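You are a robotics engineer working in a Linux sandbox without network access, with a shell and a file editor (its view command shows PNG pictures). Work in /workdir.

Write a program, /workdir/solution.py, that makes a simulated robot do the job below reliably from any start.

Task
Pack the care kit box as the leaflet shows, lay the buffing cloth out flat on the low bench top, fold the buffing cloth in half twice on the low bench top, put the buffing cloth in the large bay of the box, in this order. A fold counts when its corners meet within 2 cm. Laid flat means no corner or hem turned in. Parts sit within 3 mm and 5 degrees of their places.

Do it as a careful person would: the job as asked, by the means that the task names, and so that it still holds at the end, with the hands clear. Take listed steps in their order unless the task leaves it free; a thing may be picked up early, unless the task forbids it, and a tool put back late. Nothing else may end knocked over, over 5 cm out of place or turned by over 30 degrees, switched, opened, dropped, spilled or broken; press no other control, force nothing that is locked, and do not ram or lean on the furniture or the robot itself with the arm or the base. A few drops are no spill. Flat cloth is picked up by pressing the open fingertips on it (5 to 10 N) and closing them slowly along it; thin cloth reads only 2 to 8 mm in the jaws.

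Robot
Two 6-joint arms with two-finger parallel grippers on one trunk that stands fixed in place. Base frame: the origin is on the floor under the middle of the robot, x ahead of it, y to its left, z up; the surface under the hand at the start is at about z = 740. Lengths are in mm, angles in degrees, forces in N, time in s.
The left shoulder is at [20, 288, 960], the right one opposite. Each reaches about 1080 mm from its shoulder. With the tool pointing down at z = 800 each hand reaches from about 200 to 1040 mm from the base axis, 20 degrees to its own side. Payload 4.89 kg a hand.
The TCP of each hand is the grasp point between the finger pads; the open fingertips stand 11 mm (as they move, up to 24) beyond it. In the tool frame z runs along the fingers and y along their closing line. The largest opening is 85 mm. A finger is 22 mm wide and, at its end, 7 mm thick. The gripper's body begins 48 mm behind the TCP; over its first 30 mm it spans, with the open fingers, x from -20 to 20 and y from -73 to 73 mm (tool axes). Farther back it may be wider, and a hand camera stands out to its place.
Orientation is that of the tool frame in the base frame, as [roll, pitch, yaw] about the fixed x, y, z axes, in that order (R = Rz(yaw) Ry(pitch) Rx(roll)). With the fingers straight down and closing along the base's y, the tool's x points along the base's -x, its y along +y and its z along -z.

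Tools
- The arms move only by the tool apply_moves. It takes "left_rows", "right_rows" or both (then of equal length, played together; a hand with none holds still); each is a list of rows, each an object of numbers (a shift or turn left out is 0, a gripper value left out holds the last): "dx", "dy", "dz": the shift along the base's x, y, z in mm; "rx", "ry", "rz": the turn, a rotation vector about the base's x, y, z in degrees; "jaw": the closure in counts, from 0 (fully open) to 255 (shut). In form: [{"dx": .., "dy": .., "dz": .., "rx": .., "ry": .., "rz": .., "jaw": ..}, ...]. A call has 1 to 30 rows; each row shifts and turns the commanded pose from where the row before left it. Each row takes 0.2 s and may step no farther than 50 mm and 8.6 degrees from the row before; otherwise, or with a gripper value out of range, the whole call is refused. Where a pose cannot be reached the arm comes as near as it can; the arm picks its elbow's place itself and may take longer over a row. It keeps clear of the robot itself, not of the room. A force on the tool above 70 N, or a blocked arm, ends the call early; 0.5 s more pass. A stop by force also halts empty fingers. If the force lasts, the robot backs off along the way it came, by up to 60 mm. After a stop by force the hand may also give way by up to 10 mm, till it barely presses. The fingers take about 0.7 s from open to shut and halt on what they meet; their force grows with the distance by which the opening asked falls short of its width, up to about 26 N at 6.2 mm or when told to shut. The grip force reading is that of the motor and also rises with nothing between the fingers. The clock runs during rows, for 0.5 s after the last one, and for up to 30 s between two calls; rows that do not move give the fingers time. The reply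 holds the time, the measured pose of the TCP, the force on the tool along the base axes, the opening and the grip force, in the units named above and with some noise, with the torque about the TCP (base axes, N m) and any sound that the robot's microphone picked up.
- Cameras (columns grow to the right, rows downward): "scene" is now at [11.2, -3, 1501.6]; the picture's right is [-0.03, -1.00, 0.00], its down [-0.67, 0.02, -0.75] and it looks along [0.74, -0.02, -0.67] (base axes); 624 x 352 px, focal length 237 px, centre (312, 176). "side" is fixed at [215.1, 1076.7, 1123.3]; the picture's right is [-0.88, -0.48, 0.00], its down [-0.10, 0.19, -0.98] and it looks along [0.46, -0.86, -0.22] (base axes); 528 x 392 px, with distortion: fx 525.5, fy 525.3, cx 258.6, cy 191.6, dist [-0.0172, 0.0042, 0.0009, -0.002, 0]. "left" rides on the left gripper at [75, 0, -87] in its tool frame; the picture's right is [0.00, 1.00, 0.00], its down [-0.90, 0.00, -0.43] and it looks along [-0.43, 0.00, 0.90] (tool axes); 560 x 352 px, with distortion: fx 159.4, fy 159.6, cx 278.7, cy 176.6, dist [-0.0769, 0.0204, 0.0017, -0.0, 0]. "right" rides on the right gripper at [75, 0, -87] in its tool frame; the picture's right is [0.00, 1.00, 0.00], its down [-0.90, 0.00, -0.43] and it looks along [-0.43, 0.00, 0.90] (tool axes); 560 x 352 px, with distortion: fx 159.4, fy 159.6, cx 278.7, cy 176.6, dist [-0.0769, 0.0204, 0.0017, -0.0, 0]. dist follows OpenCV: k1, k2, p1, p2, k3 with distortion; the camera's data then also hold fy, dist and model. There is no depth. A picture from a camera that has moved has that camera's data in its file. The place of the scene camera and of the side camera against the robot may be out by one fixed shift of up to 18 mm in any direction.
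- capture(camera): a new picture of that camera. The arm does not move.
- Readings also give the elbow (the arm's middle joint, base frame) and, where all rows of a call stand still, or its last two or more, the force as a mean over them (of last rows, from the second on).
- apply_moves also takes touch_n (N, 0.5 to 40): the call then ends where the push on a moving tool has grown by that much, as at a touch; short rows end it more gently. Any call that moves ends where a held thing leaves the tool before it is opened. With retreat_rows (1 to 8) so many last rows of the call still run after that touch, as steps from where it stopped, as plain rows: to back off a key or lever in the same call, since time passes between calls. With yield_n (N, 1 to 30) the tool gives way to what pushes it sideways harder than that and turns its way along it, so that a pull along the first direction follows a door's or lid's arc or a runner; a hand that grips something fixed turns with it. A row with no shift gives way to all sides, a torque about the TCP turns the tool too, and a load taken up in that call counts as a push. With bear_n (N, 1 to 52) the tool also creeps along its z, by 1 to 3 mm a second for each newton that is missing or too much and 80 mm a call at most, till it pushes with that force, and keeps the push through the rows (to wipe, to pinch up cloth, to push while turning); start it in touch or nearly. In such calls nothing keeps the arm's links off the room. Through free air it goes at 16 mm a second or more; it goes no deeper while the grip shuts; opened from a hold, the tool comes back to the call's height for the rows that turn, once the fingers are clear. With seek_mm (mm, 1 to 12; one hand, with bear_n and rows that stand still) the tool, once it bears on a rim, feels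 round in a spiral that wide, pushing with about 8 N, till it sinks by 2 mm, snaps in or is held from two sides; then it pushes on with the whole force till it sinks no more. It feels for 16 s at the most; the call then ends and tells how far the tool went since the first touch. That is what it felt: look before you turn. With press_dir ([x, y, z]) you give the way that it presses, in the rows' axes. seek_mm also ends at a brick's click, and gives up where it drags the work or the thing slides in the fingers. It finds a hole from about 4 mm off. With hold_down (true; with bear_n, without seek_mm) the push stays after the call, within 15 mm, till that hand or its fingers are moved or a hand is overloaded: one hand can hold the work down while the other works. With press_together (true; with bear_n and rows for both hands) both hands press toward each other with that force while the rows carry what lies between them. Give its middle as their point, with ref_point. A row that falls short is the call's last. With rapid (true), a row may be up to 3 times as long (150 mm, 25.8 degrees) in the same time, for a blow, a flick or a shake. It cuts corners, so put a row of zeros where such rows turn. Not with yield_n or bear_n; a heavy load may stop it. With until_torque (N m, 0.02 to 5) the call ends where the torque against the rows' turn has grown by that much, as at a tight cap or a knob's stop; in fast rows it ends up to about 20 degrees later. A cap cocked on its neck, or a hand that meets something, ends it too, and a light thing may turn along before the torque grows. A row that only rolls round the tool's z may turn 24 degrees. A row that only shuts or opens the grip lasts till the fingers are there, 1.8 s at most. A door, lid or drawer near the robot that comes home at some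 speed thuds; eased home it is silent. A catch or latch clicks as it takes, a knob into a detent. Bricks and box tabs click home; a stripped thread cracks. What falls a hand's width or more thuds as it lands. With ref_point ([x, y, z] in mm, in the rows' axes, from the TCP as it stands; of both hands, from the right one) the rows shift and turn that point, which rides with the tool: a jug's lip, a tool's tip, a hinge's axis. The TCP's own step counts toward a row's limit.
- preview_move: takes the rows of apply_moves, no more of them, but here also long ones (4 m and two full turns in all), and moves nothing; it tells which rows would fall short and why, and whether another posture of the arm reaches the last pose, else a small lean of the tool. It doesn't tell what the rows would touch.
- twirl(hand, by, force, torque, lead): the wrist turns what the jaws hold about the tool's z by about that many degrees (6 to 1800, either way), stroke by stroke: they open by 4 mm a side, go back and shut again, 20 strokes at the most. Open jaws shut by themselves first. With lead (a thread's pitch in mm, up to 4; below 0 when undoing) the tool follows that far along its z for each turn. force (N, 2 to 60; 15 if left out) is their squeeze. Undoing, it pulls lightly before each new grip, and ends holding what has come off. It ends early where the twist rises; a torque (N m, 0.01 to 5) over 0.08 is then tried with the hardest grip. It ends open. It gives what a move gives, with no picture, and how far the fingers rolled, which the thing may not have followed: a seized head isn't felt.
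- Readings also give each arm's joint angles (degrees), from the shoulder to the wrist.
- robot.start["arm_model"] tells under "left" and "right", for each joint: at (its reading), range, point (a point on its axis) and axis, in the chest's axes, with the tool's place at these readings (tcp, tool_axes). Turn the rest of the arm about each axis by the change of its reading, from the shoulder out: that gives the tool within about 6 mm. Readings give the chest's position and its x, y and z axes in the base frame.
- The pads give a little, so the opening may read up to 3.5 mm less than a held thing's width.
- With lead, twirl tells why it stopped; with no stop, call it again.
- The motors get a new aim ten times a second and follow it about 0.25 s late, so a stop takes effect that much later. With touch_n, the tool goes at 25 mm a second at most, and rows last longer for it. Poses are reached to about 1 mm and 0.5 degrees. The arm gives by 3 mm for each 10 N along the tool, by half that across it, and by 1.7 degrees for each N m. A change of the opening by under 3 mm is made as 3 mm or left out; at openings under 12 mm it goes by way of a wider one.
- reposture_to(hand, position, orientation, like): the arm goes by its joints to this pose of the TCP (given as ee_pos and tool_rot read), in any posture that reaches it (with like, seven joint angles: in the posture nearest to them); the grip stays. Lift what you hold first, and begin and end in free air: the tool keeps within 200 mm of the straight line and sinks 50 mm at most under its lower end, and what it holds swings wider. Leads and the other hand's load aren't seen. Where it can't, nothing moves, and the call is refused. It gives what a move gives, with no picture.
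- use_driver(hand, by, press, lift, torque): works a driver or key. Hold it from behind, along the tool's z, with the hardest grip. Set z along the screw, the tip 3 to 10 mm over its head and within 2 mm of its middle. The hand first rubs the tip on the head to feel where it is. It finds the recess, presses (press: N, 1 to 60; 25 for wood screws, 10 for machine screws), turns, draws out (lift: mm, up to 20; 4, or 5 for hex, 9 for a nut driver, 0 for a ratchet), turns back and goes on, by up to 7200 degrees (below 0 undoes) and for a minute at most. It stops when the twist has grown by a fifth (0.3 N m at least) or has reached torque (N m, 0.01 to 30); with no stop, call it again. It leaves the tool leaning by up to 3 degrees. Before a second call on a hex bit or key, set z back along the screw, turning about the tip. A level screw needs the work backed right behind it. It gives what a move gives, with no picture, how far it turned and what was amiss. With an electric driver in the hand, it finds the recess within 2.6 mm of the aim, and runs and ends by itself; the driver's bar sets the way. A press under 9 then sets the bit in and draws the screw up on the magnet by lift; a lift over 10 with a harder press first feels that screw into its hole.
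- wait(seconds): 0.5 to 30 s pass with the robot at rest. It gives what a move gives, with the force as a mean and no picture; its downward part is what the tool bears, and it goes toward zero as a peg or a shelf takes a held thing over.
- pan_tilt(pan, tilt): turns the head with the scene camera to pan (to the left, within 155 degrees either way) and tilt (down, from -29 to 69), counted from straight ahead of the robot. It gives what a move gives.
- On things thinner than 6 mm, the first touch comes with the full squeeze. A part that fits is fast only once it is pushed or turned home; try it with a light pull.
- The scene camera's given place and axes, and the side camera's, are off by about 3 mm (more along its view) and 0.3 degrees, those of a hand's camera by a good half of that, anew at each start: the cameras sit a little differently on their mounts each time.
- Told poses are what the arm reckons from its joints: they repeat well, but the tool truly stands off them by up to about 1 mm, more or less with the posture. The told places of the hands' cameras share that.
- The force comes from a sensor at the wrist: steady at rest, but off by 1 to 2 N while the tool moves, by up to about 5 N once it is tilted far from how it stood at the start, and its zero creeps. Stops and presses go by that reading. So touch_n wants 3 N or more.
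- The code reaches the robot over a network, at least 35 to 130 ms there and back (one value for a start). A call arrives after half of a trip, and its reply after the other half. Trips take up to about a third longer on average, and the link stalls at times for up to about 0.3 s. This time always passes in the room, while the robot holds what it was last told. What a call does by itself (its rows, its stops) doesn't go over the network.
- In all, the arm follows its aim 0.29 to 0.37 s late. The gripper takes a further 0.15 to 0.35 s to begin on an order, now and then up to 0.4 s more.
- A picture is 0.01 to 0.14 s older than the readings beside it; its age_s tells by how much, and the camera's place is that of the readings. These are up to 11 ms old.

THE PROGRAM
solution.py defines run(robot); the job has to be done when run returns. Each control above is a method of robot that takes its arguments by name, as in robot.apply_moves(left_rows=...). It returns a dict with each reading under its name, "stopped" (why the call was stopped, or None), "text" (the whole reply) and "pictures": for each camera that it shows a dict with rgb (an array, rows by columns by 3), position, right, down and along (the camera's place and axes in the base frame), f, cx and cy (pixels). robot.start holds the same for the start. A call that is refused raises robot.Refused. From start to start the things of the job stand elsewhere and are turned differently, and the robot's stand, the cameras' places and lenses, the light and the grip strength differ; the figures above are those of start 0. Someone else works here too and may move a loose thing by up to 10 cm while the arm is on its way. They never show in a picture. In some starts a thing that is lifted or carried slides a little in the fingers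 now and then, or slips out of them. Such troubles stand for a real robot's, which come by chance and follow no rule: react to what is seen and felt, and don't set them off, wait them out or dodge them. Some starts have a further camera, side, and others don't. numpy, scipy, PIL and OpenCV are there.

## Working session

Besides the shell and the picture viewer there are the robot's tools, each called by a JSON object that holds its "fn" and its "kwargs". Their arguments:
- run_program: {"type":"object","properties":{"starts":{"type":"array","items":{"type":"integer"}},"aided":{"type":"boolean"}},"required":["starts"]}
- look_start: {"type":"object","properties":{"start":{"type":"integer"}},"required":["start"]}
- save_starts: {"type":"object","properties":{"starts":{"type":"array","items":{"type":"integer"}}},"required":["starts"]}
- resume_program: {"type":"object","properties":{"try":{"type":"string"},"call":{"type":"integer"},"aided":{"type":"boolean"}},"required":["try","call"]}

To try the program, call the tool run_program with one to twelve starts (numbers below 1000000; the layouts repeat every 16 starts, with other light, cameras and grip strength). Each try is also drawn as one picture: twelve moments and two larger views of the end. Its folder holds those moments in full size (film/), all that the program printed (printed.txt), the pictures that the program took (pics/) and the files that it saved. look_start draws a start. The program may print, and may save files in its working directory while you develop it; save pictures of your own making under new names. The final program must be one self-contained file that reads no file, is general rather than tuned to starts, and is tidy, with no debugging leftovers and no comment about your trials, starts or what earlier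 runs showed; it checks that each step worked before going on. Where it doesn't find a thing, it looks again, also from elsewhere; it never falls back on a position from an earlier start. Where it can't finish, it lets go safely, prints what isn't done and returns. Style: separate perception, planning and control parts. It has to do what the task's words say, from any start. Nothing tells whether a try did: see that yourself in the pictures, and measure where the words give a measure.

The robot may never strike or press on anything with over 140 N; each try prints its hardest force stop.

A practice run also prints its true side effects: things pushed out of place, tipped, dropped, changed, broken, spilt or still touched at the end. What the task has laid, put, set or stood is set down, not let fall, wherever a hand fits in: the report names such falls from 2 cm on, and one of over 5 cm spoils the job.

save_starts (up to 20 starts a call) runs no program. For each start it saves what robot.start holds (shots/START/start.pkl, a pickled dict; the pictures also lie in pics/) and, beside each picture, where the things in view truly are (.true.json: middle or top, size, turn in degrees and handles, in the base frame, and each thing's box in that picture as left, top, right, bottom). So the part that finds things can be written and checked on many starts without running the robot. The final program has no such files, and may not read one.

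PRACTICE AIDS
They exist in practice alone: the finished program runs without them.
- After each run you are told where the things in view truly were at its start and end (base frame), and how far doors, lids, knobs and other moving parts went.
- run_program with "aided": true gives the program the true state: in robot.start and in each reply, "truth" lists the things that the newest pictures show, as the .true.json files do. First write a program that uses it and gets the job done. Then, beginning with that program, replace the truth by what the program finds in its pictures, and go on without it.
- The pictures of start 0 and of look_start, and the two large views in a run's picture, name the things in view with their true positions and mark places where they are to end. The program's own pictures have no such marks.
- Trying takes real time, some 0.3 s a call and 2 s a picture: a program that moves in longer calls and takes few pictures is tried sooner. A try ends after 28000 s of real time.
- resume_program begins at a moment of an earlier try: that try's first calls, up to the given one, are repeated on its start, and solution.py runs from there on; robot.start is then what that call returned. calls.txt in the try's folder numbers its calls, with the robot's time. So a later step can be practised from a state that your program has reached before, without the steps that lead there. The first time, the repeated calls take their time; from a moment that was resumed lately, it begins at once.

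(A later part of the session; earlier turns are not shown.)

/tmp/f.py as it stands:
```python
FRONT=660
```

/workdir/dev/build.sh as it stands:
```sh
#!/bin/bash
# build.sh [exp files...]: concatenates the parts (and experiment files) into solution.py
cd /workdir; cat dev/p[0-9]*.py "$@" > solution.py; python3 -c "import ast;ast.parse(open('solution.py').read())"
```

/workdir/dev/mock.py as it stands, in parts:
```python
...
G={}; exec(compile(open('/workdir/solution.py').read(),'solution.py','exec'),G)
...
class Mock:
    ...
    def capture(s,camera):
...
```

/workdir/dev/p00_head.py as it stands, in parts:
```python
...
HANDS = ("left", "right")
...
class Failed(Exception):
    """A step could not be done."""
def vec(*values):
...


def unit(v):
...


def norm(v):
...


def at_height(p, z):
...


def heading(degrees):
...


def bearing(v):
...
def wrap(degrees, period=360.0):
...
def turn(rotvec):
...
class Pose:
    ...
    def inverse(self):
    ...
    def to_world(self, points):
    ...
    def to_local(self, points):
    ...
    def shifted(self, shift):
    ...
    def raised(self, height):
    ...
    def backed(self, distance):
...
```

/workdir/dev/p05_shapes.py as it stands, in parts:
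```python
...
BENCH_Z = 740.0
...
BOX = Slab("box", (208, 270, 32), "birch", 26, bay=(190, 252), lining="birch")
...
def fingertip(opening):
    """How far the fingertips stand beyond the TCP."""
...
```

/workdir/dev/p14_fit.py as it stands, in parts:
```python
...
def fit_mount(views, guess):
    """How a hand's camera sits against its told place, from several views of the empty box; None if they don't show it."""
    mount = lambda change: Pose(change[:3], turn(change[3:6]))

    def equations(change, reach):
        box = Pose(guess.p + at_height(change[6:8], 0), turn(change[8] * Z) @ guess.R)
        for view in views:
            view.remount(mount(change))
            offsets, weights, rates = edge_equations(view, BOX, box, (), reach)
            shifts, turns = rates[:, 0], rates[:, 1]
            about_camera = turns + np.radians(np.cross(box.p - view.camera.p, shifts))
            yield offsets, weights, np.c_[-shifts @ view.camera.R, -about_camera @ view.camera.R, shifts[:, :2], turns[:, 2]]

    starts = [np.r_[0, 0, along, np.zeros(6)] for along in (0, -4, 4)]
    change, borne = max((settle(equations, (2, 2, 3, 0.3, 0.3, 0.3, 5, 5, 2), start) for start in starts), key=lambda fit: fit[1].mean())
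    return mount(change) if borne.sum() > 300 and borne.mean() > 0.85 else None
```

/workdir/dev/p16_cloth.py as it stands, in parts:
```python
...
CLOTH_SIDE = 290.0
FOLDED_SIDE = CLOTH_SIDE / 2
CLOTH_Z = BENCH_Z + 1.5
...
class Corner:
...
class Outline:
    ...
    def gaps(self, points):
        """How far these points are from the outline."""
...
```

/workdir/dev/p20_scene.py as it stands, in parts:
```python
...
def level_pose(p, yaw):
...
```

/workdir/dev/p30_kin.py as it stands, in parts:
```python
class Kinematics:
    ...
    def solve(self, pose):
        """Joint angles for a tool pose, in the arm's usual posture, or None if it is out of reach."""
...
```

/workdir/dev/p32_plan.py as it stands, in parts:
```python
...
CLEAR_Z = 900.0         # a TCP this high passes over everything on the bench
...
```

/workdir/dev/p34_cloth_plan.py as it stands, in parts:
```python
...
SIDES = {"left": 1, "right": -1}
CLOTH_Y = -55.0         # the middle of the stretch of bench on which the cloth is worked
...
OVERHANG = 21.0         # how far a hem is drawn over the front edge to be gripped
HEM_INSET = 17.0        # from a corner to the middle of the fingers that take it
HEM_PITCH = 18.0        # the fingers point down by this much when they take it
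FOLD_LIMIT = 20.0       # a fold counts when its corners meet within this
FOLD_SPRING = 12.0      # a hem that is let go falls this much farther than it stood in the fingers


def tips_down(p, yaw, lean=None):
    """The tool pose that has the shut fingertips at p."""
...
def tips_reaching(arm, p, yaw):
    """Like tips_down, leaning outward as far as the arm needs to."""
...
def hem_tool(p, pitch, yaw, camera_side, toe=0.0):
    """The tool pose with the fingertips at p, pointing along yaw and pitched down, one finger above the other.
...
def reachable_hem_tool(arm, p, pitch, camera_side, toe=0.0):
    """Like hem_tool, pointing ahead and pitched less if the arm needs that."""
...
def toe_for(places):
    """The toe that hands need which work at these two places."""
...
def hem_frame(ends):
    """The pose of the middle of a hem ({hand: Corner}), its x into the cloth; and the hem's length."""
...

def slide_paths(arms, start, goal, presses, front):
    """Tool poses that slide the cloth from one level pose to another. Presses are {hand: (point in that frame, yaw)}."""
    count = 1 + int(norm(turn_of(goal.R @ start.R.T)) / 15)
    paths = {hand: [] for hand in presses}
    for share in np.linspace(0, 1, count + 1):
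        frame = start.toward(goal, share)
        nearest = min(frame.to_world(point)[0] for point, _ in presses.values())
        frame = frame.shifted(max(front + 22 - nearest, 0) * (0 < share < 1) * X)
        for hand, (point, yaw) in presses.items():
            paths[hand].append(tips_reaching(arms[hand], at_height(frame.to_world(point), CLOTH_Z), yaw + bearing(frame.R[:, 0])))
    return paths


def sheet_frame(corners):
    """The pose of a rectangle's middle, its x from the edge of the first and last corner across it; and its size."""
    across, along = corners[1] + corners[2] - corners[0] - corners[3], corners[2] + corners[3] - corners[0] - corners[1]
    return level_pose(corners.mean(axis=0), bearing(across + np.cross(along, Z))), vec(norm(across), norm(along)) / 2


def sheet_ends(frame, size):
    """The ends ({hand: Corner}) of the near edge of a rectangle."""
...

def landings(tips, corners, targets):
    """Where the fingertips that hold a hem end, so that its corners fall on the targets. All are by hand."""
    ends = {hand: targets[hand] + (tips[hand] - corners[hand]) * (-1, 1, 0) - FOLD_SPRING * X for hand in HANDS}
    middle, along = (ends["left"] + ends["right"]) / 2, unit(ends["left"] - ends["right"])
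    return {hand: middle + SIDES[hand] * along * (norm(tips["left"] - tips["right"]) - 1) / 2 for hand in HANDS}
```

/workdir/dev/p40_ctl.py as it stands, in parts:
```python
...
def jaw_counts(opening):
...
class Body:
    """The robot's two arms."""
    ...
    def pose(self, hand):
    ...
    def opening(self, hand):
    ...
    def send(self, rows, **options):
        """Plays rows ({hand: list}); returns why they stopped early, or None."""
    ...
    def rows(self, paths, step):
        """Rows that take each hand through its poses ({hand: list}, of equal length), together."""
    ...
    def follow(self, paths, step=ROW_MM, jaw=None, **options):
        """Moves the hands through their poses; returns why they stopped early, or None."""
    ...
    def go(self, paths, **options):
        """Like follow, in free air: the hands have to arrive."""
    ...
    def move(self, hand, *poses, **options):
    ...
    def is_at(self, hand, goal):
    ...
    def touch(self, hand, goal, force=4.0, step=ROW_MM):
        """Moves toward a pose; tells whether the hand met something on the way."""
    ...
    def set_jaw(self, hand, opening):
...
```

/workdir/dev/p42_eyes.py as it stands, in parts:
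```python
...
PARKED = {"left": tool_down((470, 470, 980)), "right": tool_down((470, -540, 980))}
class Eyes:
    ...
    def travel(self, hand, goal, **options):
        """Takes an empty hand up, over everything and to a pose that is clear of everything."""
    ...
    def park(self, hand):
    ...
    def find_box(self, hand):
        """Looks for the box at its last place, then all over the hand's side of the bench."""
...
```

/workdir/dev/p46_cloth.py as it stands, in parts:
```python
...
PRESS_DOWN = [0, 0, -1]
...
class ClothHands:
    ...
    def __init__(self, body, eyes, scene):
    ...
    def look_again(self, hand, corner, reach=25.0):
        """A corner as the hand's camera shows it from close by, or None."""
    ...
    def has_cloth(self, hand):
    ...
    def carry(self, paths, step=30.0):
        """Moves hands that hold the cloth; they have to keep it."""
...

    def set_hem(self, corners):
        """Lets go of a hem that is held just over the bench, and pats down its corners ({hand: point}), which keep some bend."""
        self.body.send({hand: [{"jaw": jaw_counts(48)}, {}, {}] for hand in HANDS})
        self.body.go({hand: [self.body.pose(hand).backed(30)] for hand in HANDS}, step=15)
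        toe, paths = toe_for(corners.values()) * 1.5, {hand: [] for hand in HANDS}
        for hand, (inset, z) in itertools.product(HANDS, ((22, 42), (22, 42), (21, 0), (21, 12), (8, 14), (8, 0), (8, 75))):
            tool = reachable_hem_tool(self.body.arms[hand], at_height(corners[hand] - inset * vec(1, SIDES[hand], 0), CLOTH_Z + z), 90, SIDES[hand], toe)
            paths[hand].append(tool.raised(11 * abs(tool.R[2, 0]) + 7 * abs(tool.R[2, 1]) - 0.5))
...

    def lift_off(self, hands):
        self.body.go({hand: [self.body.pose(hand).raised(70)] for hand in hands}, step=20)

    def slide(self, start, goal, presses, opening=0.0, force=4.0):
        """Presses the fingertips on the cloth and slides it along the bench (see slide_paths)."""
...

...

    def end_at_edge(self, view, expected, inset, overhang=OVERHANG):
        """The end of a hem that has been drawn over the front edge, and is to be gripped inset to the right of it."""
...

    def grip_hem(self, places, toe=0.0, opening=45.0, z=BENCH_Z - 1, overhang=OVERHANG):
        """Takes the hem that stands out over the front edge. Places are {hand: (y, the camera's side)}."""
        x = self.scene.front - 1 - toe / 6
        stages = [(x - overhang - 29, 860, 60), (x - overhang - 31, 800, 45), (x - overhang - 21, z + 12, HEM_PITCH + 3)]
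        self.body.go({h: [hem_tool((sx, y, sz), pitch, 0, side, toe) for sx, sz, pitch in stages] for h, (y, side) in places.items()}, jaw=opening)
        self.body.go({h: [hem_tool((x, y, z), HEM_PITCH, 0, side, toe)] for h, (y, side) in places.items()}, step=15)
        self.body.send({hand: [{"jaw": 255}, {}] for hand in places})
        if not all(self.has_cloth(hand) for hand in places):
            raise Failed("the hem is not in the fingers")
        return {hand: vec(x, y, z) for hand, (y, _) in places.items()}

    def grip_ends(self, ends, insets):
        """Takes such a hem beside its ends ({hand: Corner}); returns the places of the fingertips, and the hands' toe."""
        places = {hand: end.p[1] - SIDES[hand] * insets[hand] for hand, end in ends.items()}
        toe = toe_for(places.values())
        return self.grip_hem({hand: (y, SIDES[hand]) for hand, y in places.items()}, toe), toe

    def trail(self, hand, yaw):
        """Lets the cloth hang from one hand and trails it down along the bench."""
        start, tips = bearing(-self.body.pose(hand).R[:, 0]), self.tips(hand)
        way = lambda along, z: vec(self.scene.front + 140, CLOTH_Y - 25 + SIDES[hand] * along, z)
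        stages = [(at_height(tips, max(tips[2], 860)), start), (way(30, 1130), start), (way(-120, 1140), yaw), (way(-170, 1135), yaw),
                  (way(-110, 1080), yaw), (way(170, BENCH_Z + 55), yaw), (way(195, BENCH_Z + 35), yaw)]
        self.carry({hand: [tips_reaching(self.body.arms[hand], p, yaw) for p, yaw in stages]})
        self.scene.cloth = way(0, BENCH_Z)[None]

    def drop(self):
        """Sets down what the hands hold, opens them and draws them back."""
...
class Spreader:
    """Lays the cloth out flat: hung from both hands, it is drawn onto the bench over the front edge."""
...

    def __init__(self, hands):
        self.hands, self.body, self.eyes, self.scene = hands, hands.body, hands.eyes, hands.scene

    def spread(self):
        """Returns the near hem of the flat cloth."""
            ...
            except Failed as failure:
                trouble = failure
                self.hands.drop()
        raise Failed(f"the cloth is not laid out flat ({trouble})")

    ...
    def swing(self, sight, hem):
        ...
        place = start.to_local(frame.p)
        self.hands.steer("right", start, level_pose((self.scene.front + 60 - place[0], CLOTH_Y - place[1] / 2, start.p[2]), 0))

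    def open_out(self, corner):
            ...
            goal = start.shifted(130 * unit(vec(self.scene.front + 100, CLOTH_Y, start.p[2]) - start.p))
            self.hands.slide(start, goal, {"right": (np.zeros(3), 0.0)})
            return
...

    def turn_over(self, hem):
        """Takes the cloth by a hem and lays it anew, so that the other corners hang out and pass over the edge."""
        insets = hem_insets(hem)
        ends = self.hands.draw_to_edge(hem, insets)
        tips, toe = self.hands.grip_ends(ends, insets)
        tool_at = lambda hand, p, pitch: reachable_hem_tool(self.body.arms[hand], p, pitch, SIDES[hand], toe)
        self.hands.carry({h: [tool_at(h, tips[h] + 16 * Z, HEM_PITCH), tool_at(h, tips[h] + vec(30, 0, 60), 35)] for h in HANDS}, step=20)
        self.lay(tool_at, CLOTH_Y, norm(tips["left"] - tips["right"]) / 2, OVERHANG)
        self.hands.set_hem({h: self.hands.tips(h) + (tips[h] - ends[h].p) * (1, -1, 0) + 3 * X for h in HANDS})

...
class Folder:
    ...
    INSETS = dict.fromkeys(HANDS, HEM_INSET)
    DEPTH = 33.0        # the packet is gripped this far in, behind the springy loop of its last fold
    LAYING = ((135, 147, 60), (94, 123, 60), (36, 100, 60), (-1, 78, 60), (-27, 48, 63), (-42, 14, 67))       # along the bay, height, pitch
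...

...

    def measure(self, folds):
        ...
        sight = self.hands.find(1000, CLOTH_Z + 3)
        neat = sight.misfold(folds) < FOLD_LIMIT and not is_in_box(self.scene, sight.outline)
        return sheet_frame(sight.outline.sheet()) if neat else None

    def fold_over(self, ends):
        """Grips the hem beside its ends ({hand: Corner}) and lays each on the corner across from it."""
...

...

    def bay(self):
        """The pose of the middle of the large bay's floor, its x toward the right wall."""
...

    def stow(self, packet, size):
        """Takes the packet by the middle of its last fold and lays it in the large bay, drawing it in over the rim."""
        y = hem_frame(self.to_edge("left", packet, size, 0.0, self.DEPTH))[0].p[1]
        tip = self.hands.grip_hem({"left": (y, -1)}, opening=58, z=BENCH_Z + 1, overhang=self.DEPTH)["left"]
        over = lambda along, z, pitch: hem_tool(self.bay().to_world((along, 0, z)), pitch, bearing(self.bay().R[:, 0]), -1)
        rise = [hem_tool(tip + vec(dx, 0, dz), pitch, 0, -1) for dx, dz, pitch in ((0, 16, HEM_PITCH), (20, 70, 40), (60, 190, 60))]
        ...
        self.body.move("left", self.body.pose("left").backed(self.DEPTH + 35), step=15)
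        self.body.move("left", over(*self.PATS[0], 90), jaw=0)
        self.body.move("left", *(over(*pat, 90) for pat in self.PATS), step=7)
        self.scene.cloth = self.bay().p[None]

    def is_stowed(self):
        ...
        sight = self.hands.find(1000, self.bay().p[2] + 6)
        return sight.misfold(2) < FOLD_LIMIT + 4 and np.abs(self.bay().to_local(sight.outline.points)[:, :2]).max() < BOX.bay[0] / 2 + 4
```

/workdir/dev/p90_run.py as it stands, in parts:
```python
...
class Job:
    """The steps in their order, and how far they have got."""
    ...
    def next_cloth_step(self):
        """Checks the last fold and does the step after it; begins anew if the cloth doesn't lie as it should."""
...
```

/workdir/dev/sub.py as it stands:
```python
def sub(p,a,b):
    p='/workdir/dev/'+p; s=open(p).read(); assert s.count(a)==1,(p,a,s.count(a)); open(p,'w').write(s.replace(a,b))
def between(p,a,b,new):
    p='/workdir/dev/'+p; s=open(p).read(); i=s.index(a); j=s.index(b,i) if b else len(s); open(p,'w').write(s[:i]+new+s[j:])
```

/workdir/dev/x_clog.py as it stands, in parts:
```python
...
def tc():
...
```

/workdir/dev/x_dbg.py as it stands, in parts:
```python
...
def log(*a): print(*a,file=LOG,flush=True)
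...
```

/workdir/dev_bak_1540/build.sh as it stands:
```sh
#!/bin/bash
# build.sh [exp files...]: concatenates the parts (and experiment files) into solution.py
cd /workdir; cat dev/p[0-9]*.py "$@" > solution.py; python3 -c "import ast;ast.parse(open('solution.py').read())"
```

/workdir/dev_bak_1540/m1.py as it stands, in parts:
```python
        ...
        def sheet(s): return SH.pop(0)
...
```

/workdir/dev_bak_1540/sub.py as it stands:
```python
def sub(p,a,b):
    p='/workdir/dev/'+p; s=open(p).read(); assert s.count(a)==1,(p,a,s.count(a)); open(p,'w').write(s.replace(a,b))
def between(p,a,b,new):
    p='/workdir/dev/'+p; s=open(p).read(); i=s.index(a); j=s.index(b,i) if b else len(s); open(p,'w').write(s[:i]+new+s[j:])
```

View /tmp/o.png

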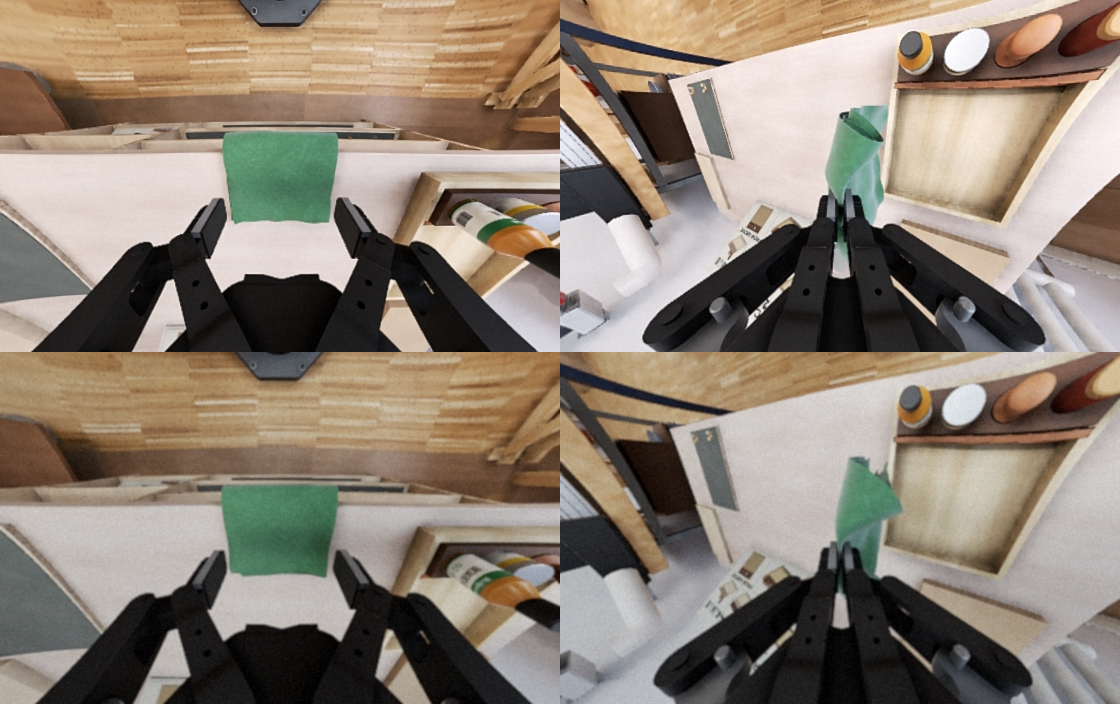

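```bash
cd /workdir; cat > /tmp/ed.py <<'E'
from sub import *
sub('p14_fit.py','borne.mean() > 0.85','borne.mean() > 0.8')
P='p34_cloth_plan.py'
sub(P,'''FOLD_LIMIT = 20.0       # a fold counts when its corners meet within this
FOLD_SPRING = 12.0      # a hem that is let go falls this much farther than it stood in the fingers
''','''FOLD_LIMIT = 16.0       # the outline may show corners this far apart, which leaves room for what it can't show
TURN_SLIP = 0.03        # the share of a turn that the cloth doesn't follow
''')
between(P,'def slide_paths(','def sheet_frame(','''def slide_paths(arms, frames, presses, front):
    """Tool poses that slide the cloth through some level poses. Presses are {hand: (point in its frame, yaw)}."""
    paths, yaw = {hand: [] for hand in presses}, bearing(frames[0].R[:, 0])
    for start, goal in zip(frames, frames[1:]):
        swing = wrap(bearing(goal.R[:, 0]) - bearing(start.R[:, 0])) * (1 + TURN_SLIP * (len(presses) == 1))
        for share in np.linspace(0, 1, 2 + int(abs(swing) / 15)):
            frame = level_pose(start.p + share * (goal.p - start.p), yaw + share * swing)
            nearest = min(frame.to_world(point)[0] for point, _ in presses.values())
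            frame = frame.shifted(max(front + 22 - nearest, 0) * (0 < share < 1) * X)
            for hand, (point, turned) in presses.items():
                paths[hand].append(tips_reaching(arms[hand], at_height(frame.to_world(point), CLOTH_Z), turned + bearing(frame.R[:, 0])))
        yaw += swing
    return paths


''')
between(P,'def landings(',None,'''def landings(span, margins, targets, folds):
    """Where fingertips that hold a hem, span apart, end so that its corners fall on the targets; by hand.
    In the second fold the hem springs on a little when let go, and the cloth's own corners are all on the right."""
    spring, anchor = (vec(3, 0, 0), 0.5) if folds == 1 else (vec(9, 2, 0), 0.1)
    left, right = (targets[hand] - margins[hand] - spring for hand in HANDS)
    along = unit(left - right)
    right = right + anchor * (norm(left - right) - span) * along
    return {"left": right + span * along, "right": right}
''')
P='p46_cloth.py'
between(P,'    def set_hem(','    def lift_off(','''    def set_hem(self, margins):
        """Lets go of a hem that is held just over the bench, and pats down its corners, which keep some bend."""
        corners = {hand: self.tips(hand) + margins[hand] + 2 * X for hand in HANDS}
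        self.body.send({hand: [{"jaw": jaw_counts(48)}, {}, {}] for hand in HANDS})
        self.body.go({hand: [self.body.pose(hand).backed(30)] for hand in HANDS}, step=15)
        toe, paths = toe_for(corners.values()) * 1.5, {hand: [] for hand in HANDS}
        for hand, (inset, z) in itertools.product(HANDS, ((22, 42), (22, 42), (21, 0), (21, 12), (8, 14), (8, 0), (8, 75))):
            tool = reachable_hem_tool(self.body.arms[hand], at_height(corners[hand] - inset * vec(1, SIDES[hand], 0), CLOTH_Z + z), 90, SIDES[hand], toe)
            paths[hand].append(tool.raised(11 * abs(tool.R[2, 0]) + 7 * abs(tool.R[2, 1]) - 0.5))
        self.body.go({hand: path[:2] for hand, path in paths.items()}, jaw=0)
        self.body.go({hand: path[2:] for hand, path in paths.items()}, step=7)

''')
between(P,'    def slide(self','    def end_at_edge(','''    def slide(self, frames, presses, opening=0.0, force=4.0):
        """Presses the fingertips on the cloth and slides it along the bench (see slide_paths)."""
        paths = slide_paths(self.body.arms, frames, presses, self.scene.front)
        for hand in HANDS:
            if hand not in paths:
                self.eyes.park(hand)
        for hand in sorted(paths, key=lambda hand: self.body.is_at(hand, PARKED[hand])):
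            path = paths[hand] = [tool.backed(fingertip(opening) - fingertip(0)) for tool in paths[hand]]
            above = at_height(path[0].to_world(fingertip(opening) * Z), CLEAR_Z - 40)
            self.eyes.travel(hand, tips_reaching(self.body.arms[hand], above, presses[hand][1] + bearing(frames[0].R[:, 0])), jaw=opening)
        self.body.go({hand: [path[0].raised(25)] for hand, path in paths.items()})
        for hand, path in paths.items():
            self.body.touch(hand, path[0].raised(-10), 3)
            path[:] = [tool.raised(self.body.aims[hand].p[2] - path[0].p[2]) for tool in path]
        self.body.follow(paths, step=14, bear_n=force, press_dir=PRESS_DOWN)
        self.lift_off(list(paths))
        self.scene.cloth = (frames[-1] @ frames[0].inverse()).to_world(self.scene.cloth)

    def steer(self, hand, *frames):
        """Slides and turns the cloth as a whole, with the open fingertips on either side of a point."""
        first, last = (bearing(frames[i].R[:, 0]) for i in (0, -1))
        self.slide(frames, {hand: (np.zeros(3), wrap(first - last) / 2 - first)}, opening=85, force=5)

    def draw_to_edge(self, ends, insets):
        """Drags the cloth by the ends of a hem till that stands out over the front edge; returns them there."""
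        hem, length = hem_frame(ends)
        goal = level_pose((self.scene.front - OVERHANG, CLOTH_Y, CLOTH_Z), 0)
        aside = {hand: SIDES[hand] * max(length / 2 - insets[hand] - 12, 72) for hand in HANDS}
        self.slide([hem, goal], {hand: (vec(max(40, self.scene.front + 20 - end.p[0]), aside[hand], 0), 0.0) for hand, end in ends.items()})
        return {hand: self.end_at_edge(self.eyes.view(hand), end, SIDES[hand] * insets[hand]) for hand, end in sheet_ends(goal, (0, length)).items()}

''')
between(P,'    def grip_hem(','    def trail(','''    def grip_hem(self, places, toe=0.0, opening=45.0, z=BENCH_Z - 1, overhang=OVERHANG):
        """Takes the hem that stands out over the front edge. Places are {hand: (y, the camera's side)}."""
        x = self.scene.front - 1 - toe / 6
        stages = [(x - overhang - 29, 860, 60), (x - overhang - 31, 800, 45), (x - overhang - 21, z + 12, HEM_PITCH + 3)]
        self.body.go({h: [hem_tool((sx, y, sz), pitch, 0, side, toe) for sx, sz, pitch in stages] for h, (y, side) in places.items()}, jaw=opening)
        self.body.go({h: [hem_tool((x, y, z), HEM_PITCH, 0, side, toe)] for h, (y, side) in places.items()}, step=15)
        self.body.send({hand: [{"jaw": 255}, {}] for hand in places})
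        for hand in places:
            if self.body.opening(hand) > 6:         # cloth stands on edge between the pads: draw it straight and take it anew
                self.body.send({hand: [{"dx": -3, "dz": 2}, {}, {"jaw": jaw_counts(20)}, {"dx": 3, "dz": -2}, {}]})
                self.body.set_jaw(hand, 0)
        if not all(self.has_cloth(hand) for hand in places):
            raise Failed("the hem is not in the fingers")
        return {hand: vec(x, y, z) for hand, (y, _) in places.items()}

    def grip_ends(self, ends, insets):
        """Takes such a hem beside its ends ({hand: Corner}). Returns the places of the fingertips, the margins from
        these to the corners once the hem points away from the robot, and the hands' toe."""
        places = {hand: end.p[1] - SIDES[hand] * insets[hand] for hand, end in ends.items()}
        toe = toe_for(places.values())
        tips = self.grip_hem({hand: (y, SIDES[hand]) for hand, y in places.items()}, toe)
        return tips, {hand: (tips[hand] - ends[hand].p) * (1, -1, 0) for hand in HANDS}, toe

''')
sub(P,'''                trouble = failure
                self.hands.drop()''','''                trouble, stalls = failure, stalls + 1
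                self.hands.drop()''')
sub(P,'self.hands.slide(start, goal, {"right"','self.hands.slide([start, goal], {"right"')
sub(P,'''        ends = self.hands.draw_to_edge(hem, insets)
        tips, toe = self.hands.grip_ends(ends, insets)
''','''        tips, margins, toe = self.hands.grip_ends(self.hands.draw_to_edge(hem, insets), insets)
''')
sub(P,'self.hands.set_hem({h: self.hands.tips(h) + (tips[h] - ends[h].p) * (1, -1, 0) + 3 * X for h in HANDS})','self.hands.set_hem(margins)')
between(P,'    DEPTH = 33.0','    def __init__(self, hands):\n        self.hands, self.body, self.eyes, self.scene = hands, hands.body, hands.eyes, hands.scene\n\n    def measure','''    DEPTH = 25.0        # the packet is gripped this far in
    LAYING = ((135, 155, 60), (94, 130, 60), (36, 106, 60), (-6, 82, 60), (-33, 50, 63), (-48, 13, 67))       # along the bay, height, pitch
    PATS = ((-48, 0), (-64, 0), (-48, 52), (-63, 61))      # along and across the bay

''')
between(P,'    def fold_over(','    def bay(','''    def fold_over(self, ends, folds):
        """Grips the hem beside its ends ({hand: Corner}) and lays each on the corner across from it."""
        tips, margins, toe = self.hands.grip_ends(ends, self.INSETS)
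        tool_at = lambda hand, p, z, pitch: reachable_hem_tool(self.body.arms[hand], at_height(p, z), pitch, SIDES[hand], toe)
        self.hands.carry({h: [tool_at(h, tips[h] + x * X, z, pitch) for x, z, pitch in self.ARC] for h in HANDS}, step=20)
        targets = {}
        for hand in HANDS:
            expected = Corner(at_height(ends[hand].p + CLOTH_SIDE * X, CLOTH_Z + 1), heading(45 * SIDES[hand]), 0.0)
            targets[hand] = (self.hands.look_again(hand, expected, 35) or expected).p
        goals = landings(norm(tips["left"] - tips["right"]) - 1, margins, targets, folds)
        self.hands.carry({hand: [tool_at(hand, goals[hand], 751 + toe / 5, 86)] for hand in HANDS}, step=10)
        self.hands.set_hem(margins)
        self.scene.cloth = ((targets["left"] + targets["right"]) / 2 - FOLDED_SIDE / 2 * X)[None]

    def first_fold(self, hem):
        self.fold_over(self.hands.draw_to_edge(hem, self.INSETS), 1)

    def to_edge(self, hand, sheet, size, y, overhang):
        """Turns folded cloth square and slides it till its near edge stands out over the bench's; returns that edge's ends there."""
        turned, goal = (level_pose((self.scene.front + x, y, sheet.p[2]), 0) for x in (norm(size) / 2 + 5, size[0] / 2 - overhang))
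        self.hands.steer(hand, sheet, turned, goal)
        self.eyes.travel(hand, tips_down((self.scene.front + 46 - overhang, y, BENCH_Z + 85), 0))
        view = self.eyes.view(hand)
        return {h: self.hands.end_at_edge(view, end, SIDES[h] * HEM_INSET, overhang) for h, end in sheet_ends(goal, size).items()}

    def second_fold(self, strip, size):
        if size[0] < size[1]:
            strip, size = strip @ level_pose((0, 0, 0), 90), size[::-1]
        self.fold_over(self.to_edge("right", strip, size, CLOTH_Y, OVERHANG), 2)

''')
between(P,'    def stow(','        tip = self.hands.grip_hem','''    def stow(self, packet, size):
        """Takes the packet by the edge across from its last fold, so that no layer can shift, and lays it in the large bay,
        drawing it in over the rim."""
        y = hem_frame(self.to_edge("left", packet @ level_pose((0, 0, 0), 180), size, 0.0, self.DEPTH))[0].p[1]
''')
sub(P,'over = lambda along, z, pitch: hem_tool(self.bay().to_world((along, 0, z))','over = lambda along, z, pitch, across=0: hem_tool(self.bay().to_world((along, across, z))')
between(P,'        self.body.move("left", over(*self.PATS[0], 90), jaw=0)','        self.scene.cloth = self.bay().p[None]','''        self.body.move("left", over(self.PATS[0][0], 50, 90), jaw=0)
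        self.body.move("left", *(over(along, z, 90, across) for along, across in self.PATS for z in (28, 4, 28)), over(along=-55, z=70, pitch=90), step=9)
''')
sub(P,'FOLD_LIMIT + 4 and','FOLD_LIMIT and')
E
cd dev; python3 - < /tmp/ed.py; cd ..; cat dev/c4.py dev/c1.py dev/m1.py; wc -l dev/mock.py; grep -nE 'FLAT|^fold_over|^measure|^find' runs/039_start10/log.txt | cut -c1-100; grep -B3 'FLAT' runs/039_start10/log.txt | cut -c1-100
```

```text
def TC(robot,tag):
    robot.capture(camera='scene'); log('>>',tag,gaps(),tc())
def run(robot):
    body, scene = Body(robot), Scene(); scene.front=610.
    eyes = Eyes(body, scene); hands=ClothHands(body, eyes, scene); f=Folder(hands)
    scene.places[BOX]=level_pose((770,305,756),90); scene.cloth=vec(815,-50,740)[None]
    eyes.find_box('left'); scene.cloth=vec(815,-50,740)[None]
    G=hands.grip_hem
    def g(*a,**k):
        TC(robot,'before grip'); log(CTX['truth']['buffing cloth']['corners']); r=G(*a,**k); TC(robot,'gripped'); eyes.view('left'); return r
    hands.grip_hem=g
    f.stow(*f.measure(2)); TC(robot,'stowed'); log('>> neat',f.is_stowed())
def cloth_ready(robot):
    body, scene = Body(robot), Scene()
    eyes = Eyes(body, scene); packer = Packer(body, eyes, scene)
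    eyes.park("right"); eyes.find_box("left"); eyes.calibrate("left"); packer.slide_box(305); eyes.park("left")
    return body, scene, eyes, packer
def cloth_ready2(robot):
    body, scene = Body(robot), Scene()
    eyes = Eyes(body, scene); packer = Packer(body, eyes, scene)
    eyes.park("right"); eyes.find_box("left"); eyes.calibrate("left"); packer.slide_box(120); eyes.park("left")
    eyes.find_box("right"); eyes.calibrate("right"); eyes.park("right"); packer.slide_box(305)
    return body, scene, eyes, packer
def run(robot):
    body, scene, eyes, packer = (cloth_ready2 if robot.start['time_s']<1 else cloth_ready)(robot)
    hands = ClothHands(body, eyes, scene)
    Spreader.ROUNDS=5; D=hands.drop; n=[0]
    def drop():
        n[0]+=1
        if n[0]>2: raise RuntimeError('too many failures')
        D()
    hands.drop=drop
    try:
        corners=Spreader(hands).spread(); f=Folder(hands); f.stow(*f.fold_twice(corners))
    except Failed as f: print('Not done', f); hands.drop(); hands.find()
def run(robot):
    global Outline
    body, scene = Body(robot), Scene(); scene.front=FRONT
    eyes = Eyes(body, scene); hands = ClothHands(body, eyes, scene); sp=Spreader(hands); fo=Folder(hands)
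    scene.places[BOX]=box_goal(scene,305); scene.refit_box=lambda *a:True
    class O:
        sure=np.ones(200,bool)
        def __init__(s,*a): s.points=vec(FRONT+140,-80,741.5)+np.array([heading(a)*vec(70,195,0) for a in np.linspace(0,360,200)])
        def gaps(s,p): return [0]
        def corner_near(s,c,r): return c
        def corners(s): return [Corner(vec(FRONT+70,-90,741.5),heading(195),.5)]
    Outline=O; hands.end_at_edge=lambda v,e,*a:e
    class S: outline=O()
    for p,o in ((vec(938,-119,741.5),76),(vec(FRONT+70,-140,741.5),180)):
        eyes.park('left'); eyes.park('right')
        scene.cloth=p[None].copy(); print(p,robot.n); sp.open_out(Corner(p,heading(o),.5))
    for sw in (0,-30,58,-58,90,-110):
        F=level_pose((FRONT+170,-55,741.5),sw); print('turn',sw,robot.n)
        C={'left':Corner(F.to_world((-145,125,0)),heading(135+sw),0),'right':Corner(F.to_world((-145,-125,0)),heading(225+sw),0)}
        S.outline.core=F.p
        sp.turn_over(C) if abs(sw)<60 else sp.swing(S,C)
    F=level_pose((FRONT+170,-55,741.5),0);C=sheet_ends(F,(290,290))
    print('fold',robot.n); fo.first_fold(C); print('f2',robot.n); fo.second_fold(level_pose((FRONT+197,-55,744),2),vec(144,290)); print('stow',robot.n); fo.stow(level_pose((FRONT+197,-55,744),2),vec(144,144))
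    print('fetch',robot.n); S.outline.core=fo.bay().p; sp.fetch(S)
    for h in HANDS:
        body.move(h,tips_down((FRONT,0,1000),0),jaw=0); print('drop',robot.n); hands.drop()
38 dev/mock.py
67:find open 0.18 uneven 101.0 [948 -107] 78 f1.1 | [724 -226] -166 f1.3 | [851 -267] -101 f2.2 | [7
107:find open 0.55 uneven 129.0 [848 121] 115 f0.5 | [747 -146] -154 f0.6 | [935 -224] -36 f0.7 | [9
139:find open 1.00 uneven 4.7 [634 80] 137 f0.3 | [926 89] 47 f0.3 | [924 -197] -45 f0.5 | [636 -212
141:spread FLAT t=230 (3.1s)
168:fold_over  (0.3s)
174:measure [811.3 -46.7 744.5] yaw -1.94 tilt 0.0 size [142.2 291.0] GAPS [6 14 282 285 285 289] TR
199:fold_over  (0.2s)
205:measure [814.5 -49.9 744.5] yaw 5.23 tilt 0.0 size [143.9 146.2] GAPS [4 8 9 13 16 18] TRUE [894
   view 109 right [770 14 1076]
find open 1.00 uneven 4.7 [634 80] 137 f0.3 | [926 89] 47 f0.3 | [924 -197] -45 f0.5 | [636 -212] -1
near_hem L [634 80] 137 f0.3 R [636 -212] -126 f0.6 (0.0s)
spread FLAT t=230 (3.1s)
```

```bash
cd /workdir; cat > /tmp/ed.py <<'E'
from sub import *
P='p46_cloth.py'
sub(P,'def to_edge(self, hand, sheet,','def to_edge(self, sheet,')
sub(P,'''        self.hands.steer(hand, sheet, turned, goal)
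        self.eyes.travel(hand, tips_down((self.scene.front + 46 - overhang, y, BENCH_Z + 85), 0))
        view = self.eyes.view(hand)
''','''        self.hands.steer(sheet, turned, goal)
        self.eyes.travel("right", tips_down((self.scene.front + 46 - overhang, y, BENCH_Z + 85), 0))
        view = self.eyes.view("right")
''')
sub(P,'self.to_edge("right", strip','self.to_edge(strip')
sub(P,'''self.to_edge("left", packet @ level_pose((0, 0, 0), 180), size, 0.0, self.DEPTH))[0].p[1]
''','''self.to_edge(packet @ level_pose((0, 0, 0), 180), size, 0.0, self.DEPTH))[0].p[1]
        self.eyes.park("right")
''')
sub(P,'def steer(self, hand, *frames)','def steer(self, *frames)')
sub(P,'self.slide(frames, {hand: (np.zeros(3), wrap','self.slide(frames, {"right": (np.zeros(3), wrap')
sub(P,'with the open fingertips on either side of a point','with the right hand\'s open fingertips on either side of a point')
sub(P,'self.hands.steer("right", start,','self.hands.steer(start,')
E
cd dev; python3 - < /tmp/ed.py; cd ..; cat dev/mock.py; cat > dev/x_tc.py <<'E'
# truth snapshots at sub-steps (development only)
def TC(s,tag):
    s.body.robot.capture(camera='scene'); log('>>',tag,gaps(),tc())
def after(owner,name,tag,before=None):
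    f=getattr(owner,name)
    def g(s,*a,**k):
        if before: TC(s,before)
        r=f(s,*a,**k); TC(s,tag); return r
    setattr(owner,name,g)
after(ClothHands,'grip_hem','gripped'); after(ClothHands,'set_hem','patted','landed')
_send=Body.send
def send(s,rows,**o):
    r=_send(s,rows,**o); first=next(iter(rows.values()))[0]
    if first.get('jaw') in (jaw_counts(48),jaw_counts(28)) and len(first)==1: CTX['rel']=1
    elif CTX.pop('rel',0): s.robot.capture(camera='scene'); log('>> released',gaps(),tc())
    return r
Body.send=send
E
cat > dev/c5.py <<'E'
def run(robot):
    job=Job(robot); scene=job.scene; scene.front=610.25
    job.eyes.mounts={'left':Pose(vec(-.4,2.6,-5.5),turn((-.1,.09,-.04))),'right':Pose(vec(-1.5,1.2,-1.1),turn((-.14,.03,.02)))}
    scene.places[BOX]=level_pose((770,305,756),90); scene.cloth=vec(790,-55,740)[None]
    job.eyes.park('right'); job.eyes.find_box('left'); job.cloth_steps_done=STEP; Spreader.ROUNDS=1
    while job.cloth_steps_done<3: job.next_cloth_step()
STEP=0
E
```

```text
"""Kinematic mock robot to catch script bugs offline. usage: mock.py start"""
import sys,pickle,os,numpy as np,copy
os.chdir('/tmp'); sys.path.insert(0,'/workdir/dev')
from truth import truth
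G={}; exec(compile(open('/workdir/solution.py').read(),'solution.py','exec'),G)
from scipy.spatial.transform import Rotation
class Mock:
    class Refused(Exception): pass
    def __init__(s,n):
        s.start=pickle.load(open(f'/workdir/shots/{n}/start.pkl','rb')); s.T=list(truth(n).values()); s.start['truth']=s.T
        s.K={h:G['Kinematics'](s.start,h) for h in G['HANDS']}; s.r=dict(s.start); s.t=0; s.n=0
        s.P={h:G['Pose'](np.array(s.start[h+'_ee_pos']),Rotation.from_euler('xyz',s.start[h+'_tool_rot'],degrees=True).as_matrix()) for h in s.K}
    def apply_moves(s,left_rows=None,right_rows=None,**o):
        s.n+=1
        for h,rows in (('left',left_rows),('right',right_rows)):
            if not rows: continue
            assert 1<=len(rows)<=30
            bad=None
            for r in rows:
                d=np.array([r.get(k,0) for k in ('dx','dy','dz')],float); w=np.array([r.get(k,0) for k in ('rx','ry','rz')],float)
                assert np.linalg.norm(d)<=50 and np.linalg.norm(w)<=8.6,(d,w)
                s.P[h]=G['Pose'](s.P[h].p+d,G['turn'](w)@s.P[h].R); q=s.K[h].solve(s.P[h])
                if q is None: bad=s.P[h]
                else:
                    if abs(q[5]-s.r[h+'_joint angles'][6])>60: print('ROLL JUMP',h,s.n)
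                    s.r[h+'_joint angles']=list(np.insert(q,2,0))
                if 'jaw' in r: s.r[h+'_opening']=max(85-r['jaw']/2.95,2.); s.r[h+'_finger_force']=25
            if bad: print('UNREACHABLE call',s.n,h,bad.p.round(),bad.R[:,2].round(2))
            s.r[h+'_ee_pos']=list(s.P[h].p); s.r[h+'_tool_rot']=list(Rotation.from_matrix(s.P[h].R).as_euler('xyz',degrees=True))
        s.t+=.2*len(left_rows or right_rows)+.6; s.r.update(time_s=round(s.t,1),stopped=None,text=''); return dict(s.r)
    def wait(s,seconds): s.t+=seconds; return dict(s.r,stopped=None)
    def pan_tilt(s,pan,tilt): return dict(s.r,stopped=None)
    def capture(s,camera):
        p=dict(s.start['pictures'].get(camera,s.start['pictures']['scene']))
        if camera in s.P:
            P=s.P[camera]; p.update(position=list(P.to_world([75,0,-87])),right=list(P.R@[0,1,0]),down=list(P.R@[-.9026,0,-.4305]),along=list(P.R@[-.4305,0,.9026]))
        return dict(pictures={camera:p},truth=s.T)
m=Mock(int(sys.argv[1])); G['run'](m); print('mock ok: calls',m.n,'time',round(m.t))
```

```bash
cd /workdir; sed -n '/^def fingertip/,$p' dev/p05_shapes.py | head -50; grep -n 'HAND_CORNERS\|^WRIST\|^CAMERA' dev/p05_shapes.py
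```

```text
def fingertip(opening):
    """How far the fingertips stand beyond the TCP."""
    return float(np.interp(opening, (0, 20, 40, 56, 65, 85), (24, 23.8, 22.4, 19.7, 17.5, 11)))


def gripper_distance(points, opening, with_camera=True):
    """Distance of points (tool frame) from the gripper."""
    x, y, z = np.abs(points[..., 0]), np.abs(points[..., 1]), points[..., 2]
    tip, pad = fingertip(opening), opening / 2
    outer = np.interp(z, (-62, tip - 46, tip - 38, tip - 7, tip - 5), (62 + opening / 8, pad + 31, pad + 13, pad + 13, pad + 7))
    inner = np.interp(z, (-49, -48, tip - 45), (-50, max(pad - 14, 0), pad))
    thick = np.interp(z, (-95, -75, tip - 58, tip - 50, tip - 37), (40, 22, 20, 14, 11))
    distance = np.max([x - thick, 0.8 * (y - outer), inner - y, z - tip], axis=0)
    if with_camera:
        distance = np.minimum(distance, block_distance(points - vec(62, 0, -103), vec(36, 24, 24)))
    return distance
156:CAMERA = vec(75, 0, -87)                                                 # in the tool frame
157:WRIST = vec(0, 0, -242)
158:HAND_CORNERS = np.array([(x, side * y, z) for side in (1, -1) for x, y, z in
```

```bash
cd /workdir; python3 - <<'E'
s=open('dev/mock.py').read()
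s=s.replace("        s.t+=.2*len(left_rows","""        for i in range(len(left_rows or right_rows)):
            A,B=(TR[h][i] if h in TR else s.P[h] for h in s.K); d=G['gripper_distance'](B.to_local(A.to_world(CLOUD)),30).min()
            db=min((np.maximum(np.linalg.norm(q[:,:2]-(672,237),axis=1)-18,q[:,2]-858)).min() for q in (A.to_world(CLOUD),B.to_world(CLOUD)))
            if d<6 or db<12: print('NEAR call',s.n,'hands %.0f bottle %.0f'%(d,db),A.p.round(),B.p.round()); break
        s.t+=.2*len(left_rows""")
s=s.replace("        s.n+=1\n","        s.n+=1; TR={}\n").replace("q=s.K[h].solve(s.P[h])\n","q=s.K[h].solve(s.P[h]); TR.setdefault(h,[]).append(s.P[h])\n")
s=s.replace("class Mock:","g=np.stack(np.meshgrid(np.arange(-42,102,4.),np.arange(-80,81,4.),np.arange(-130,26,4.)),-1).reshape(-1,3); dd=G['gripper_distance'](g,30); CLOUD=g[(dd<0.5)&(dd>-4)]\nclass Mock:")
open('dev/mock.py','w').write(s)
s=open('dev/m1.py').read()
s=s.replace("    F=level_pose((FRONT+170,-55,741.5),0);C","    F=level_pose((FRONT+70,8,741.5),10); print('short',robot.n); sp.turn_over(sheet_ends(F,(0,235))); print('shorter',robot.n); sp.turn_over(sheet_ends(F,(0,192)))\n    F=level_pose((FRONT+170,-55,741.5),0);C")
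s=s.replace("    print('fetch'","    print('stow',robot.n); fo.stow(level_pose((FRONT+207,-45,744),-2),vec(144,144))\n    print('fetch'")
open('dev/m1.py','w').write(s)
E
for F in "610 10" "660 15"; do set -- $F; echo "FRONT=$1" > /tmp/f.py; dev/build.sh /tmp/f.py dev/m1.py && python3 dev/mock.py $2 2>&1 | tr '\n' ';' | cut -c1-2500; echo; done
```

```text
[ 938.  -119.   741.5] 2;[ 680.  -140.   741.5] 29;turn 0 53;NEAR call 61 hands -1 bottle 145 [622.  17. 830.] [ 622. -127.  830.];turn -30 70;NEAR call 72 hands 6 bottle 108 [725.  60. 884.] [702. -85. 887.];NEAR call 78 hands -1 bottle 145 [622.  17. 830.] [ 622. -127.  830.];turn 58 87;NEAR call 95 hands -1 bottle 145 [622.  17. 830.] [ 622. -127.  830.];turn -58 104;NEAR call 106 hands 5 bottle 108 [785.  72. 884.] [756. -66. 890.];NEAR call 112 hands -1 bottle 145 [622.  17. 830.] [ 622. -127.  830.];turn 90 121;turn -110 127;short 132;NEAR call 140 hands -0 bottle 145 [623.  16. 830.] [ 623. -126.  830.];shorter 149;NEAR call 157 hands -0 bottle 145 [623.  16. 830.] [ 623. -126.  830.];fold 166;UNREACHABLE call 167 left [910.  33. 900.] [ 0.14  0.   -0.99];f2 182;stow 198;stow 218;fetch 238;drop 251;drop 260;mock ok: calls 268 time 657;

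[ 938.  -119.   741.5] 2;UNREACHABLE call 29 right [ 947. -255.  900.] [ 0.  0. -1.];[ 730.  -140.   741.5] 29;turn 0 53;UNREACHABLE call 55 right [ 947. -255.  900.] [ 0.  0. -1.];NEAR call 61 hands -1 bottle 138 [672.  17. 830.] [ 672. -127.  830.];turn -30 70;UNREACHABLE call 71 left [957.  62. 900.] [ 0.28 -0.   -0.96];UNREACHABLE call 72 right [ 961. -172.  900.] [ 0.14 -0.   -0.99];NEAR call 72 hands 4 bottle 108 [775.  60. 884.] [751. -85. 887.];NEAR call 78 hands -1 bottle 138 [672.  17. 830.] [ 672. -127.  830.];turn 58 87;UNREACHABLE call 88 left [957.  62. 900.] [ 0.28  0.   -0.96];UNREACHABLE call 89 right [ 961. -172.  900.] [ 0.14 -0.   -0.99];NEAR call 95 hands -1 bottle 138 [672.  17. 830.] [ 672. -127.  830.];turn -58 104;UNREACHABLE call 105 left [957.  62. 900.] [ 0.28 -0.   -0.96];UNREACHABLE call 106 right [ 961. -172.  900.] [ 0.14 -0.   -0.99];NEAR call 106 hands 0 bottle 113 [835.  72. 884.] [804. -66. 890.];NEAR call 112 hands -1 bottle 138 [672.  17. 830.] [ 672. -127.  830.];turn 90 121;UNREACHABLE call 122 left [957.  62. 900.] [ 0.28  0.   -0.96];UNREACHABLE call 123 right [ 961. -172.  900.] [ 0.14 -0.   -0.99];turn -110 127;short 132;NEAR call 140 hands -0 bottle 139 [673.  16. 830.] [ 673. -126.  830.];shorter 149;UNREACHABLE call 151 right [ 960. -164.  900.] [ 0.14 -0.   -0.99];NEAR call 157 hands -0 bottle 139 [673.  16. 830.] [ 673. -126.  830.];fold 166;f2 182;stow 198;UNREACHABLE call 199 left [911.   8. 900.] [ 0.14 -0.1  -0.99];stow 217;fetch 236;drop 249;drop 258;mock ok: calls 266 time 659;
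```

```bash
cd /workdir; dev/build.sh dev/c5.py dev/x_dbg.py dev/x_clog.py dev/x_tc.py; sed -n 112,118p runs/039_start10/calls.txt | cut -c1-100; sed -n 105,111p runs/039_start10/calls.txt | cut -c1-100
```

```text
112 236.9 s apply_moves
113 239.0 s apply_moves
114 241.1 s apply_moves
115 243.1 s apply_moves
116 244.8 s apply_moves
117 244.9 s capture
118 244.9 s capture
105 223.9 s apply_moves
106 226.9 s apply_moves
107 226.9 s capture
108 229.5 s apply_moves
109 229.6 s capture
110 232.3 s apply_moves
111 235.4 s apply_moves
```

{"fn": "resume_program", "kwargs": {"try": "039_start10", "call": 108, "aided": true}}

```text
start 10: the program ran to its end; ended at 419 s after 93 calls; force stops 0; side effects: none; picture: runs/043_start10/film.png
truly, at the start (base frame, mm): care kit box middle [818.0, 86.0, 756.0], turned 104.0 degrees; box divider middle [665.0, -489.0, 765.0], turned -89.0 degrees; well rack middle [735.0, -489.0, 767.0], turned -89.0 degrees; board oil bottle middle [876.0, -378.0, 794.0], turned 96.0 degrees; beeswax tin middle [936.0, -362.0, 765.0], turned -133.0 degrees; wax applicator middle [859.0, -517.0, 776.0], turned 0.0 degrees; sanding cork middle [991.0, -463.0, 753.0], turned -92.0 degrees; buffing cloth middle [845.0, -198.0, 760.0], its own corners [[735.0, -223.0, 741.0], [832.0, -228.0, 741.0], [947.0, -107.0, 741.0], [826.0, -246.0, 745.0]], 19% lying open; low bench top top [1010.0, -150.0, 740.0], turned -90.0 degrees; large bay of the box top [848.0, 93.0, 746.0], turned 104.0 degrees; care kit job board middle [790.0, -488.0, 750.0], turned -89.0 degrees
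truly, at the end (base frame, mm): care kit box middle [771.0, 306.0, 756.0], turned 90.0 degrees; box divider middle [665.0, -489.0, 765.0], turned -89.0 degrees; well rack middle [735.0, -489.0, 767.0], turned -89.0 degrees; board oil bottle middle [876.0, -378.0, 794.0], turned 96.0 degrees; beeswax tin middle [936.0, -362.0, 765.0], turned -133.0 degrees; wax applicator middle [859.0, -517.0, 776.0], turned 0.0 degrees; sanding cork middle [991.0, -463.0, 753.0], turned -92.0 degrees; buffing cloth middle [798.0, 319.0, 750.0], its own corners [[868.0, 387.0, 747.0], [865.0, 387.0, 748.0], [870.0, 388.0, 754.0], [871.0, 376.0, 752.0]], 26% lying open; low bench top top [1010.0, -150.0, 740.0], turned -90.0 degrees; large bay of the box top [802.0, 306.0, 746.0], turned 90.0 degrees; mdf backing board middle [1130.0, 400.0, 749.0], turned -90.0 degrees; care kit job board middle [790.0, -488.0, 750.0], turned -89.0 degrees
```

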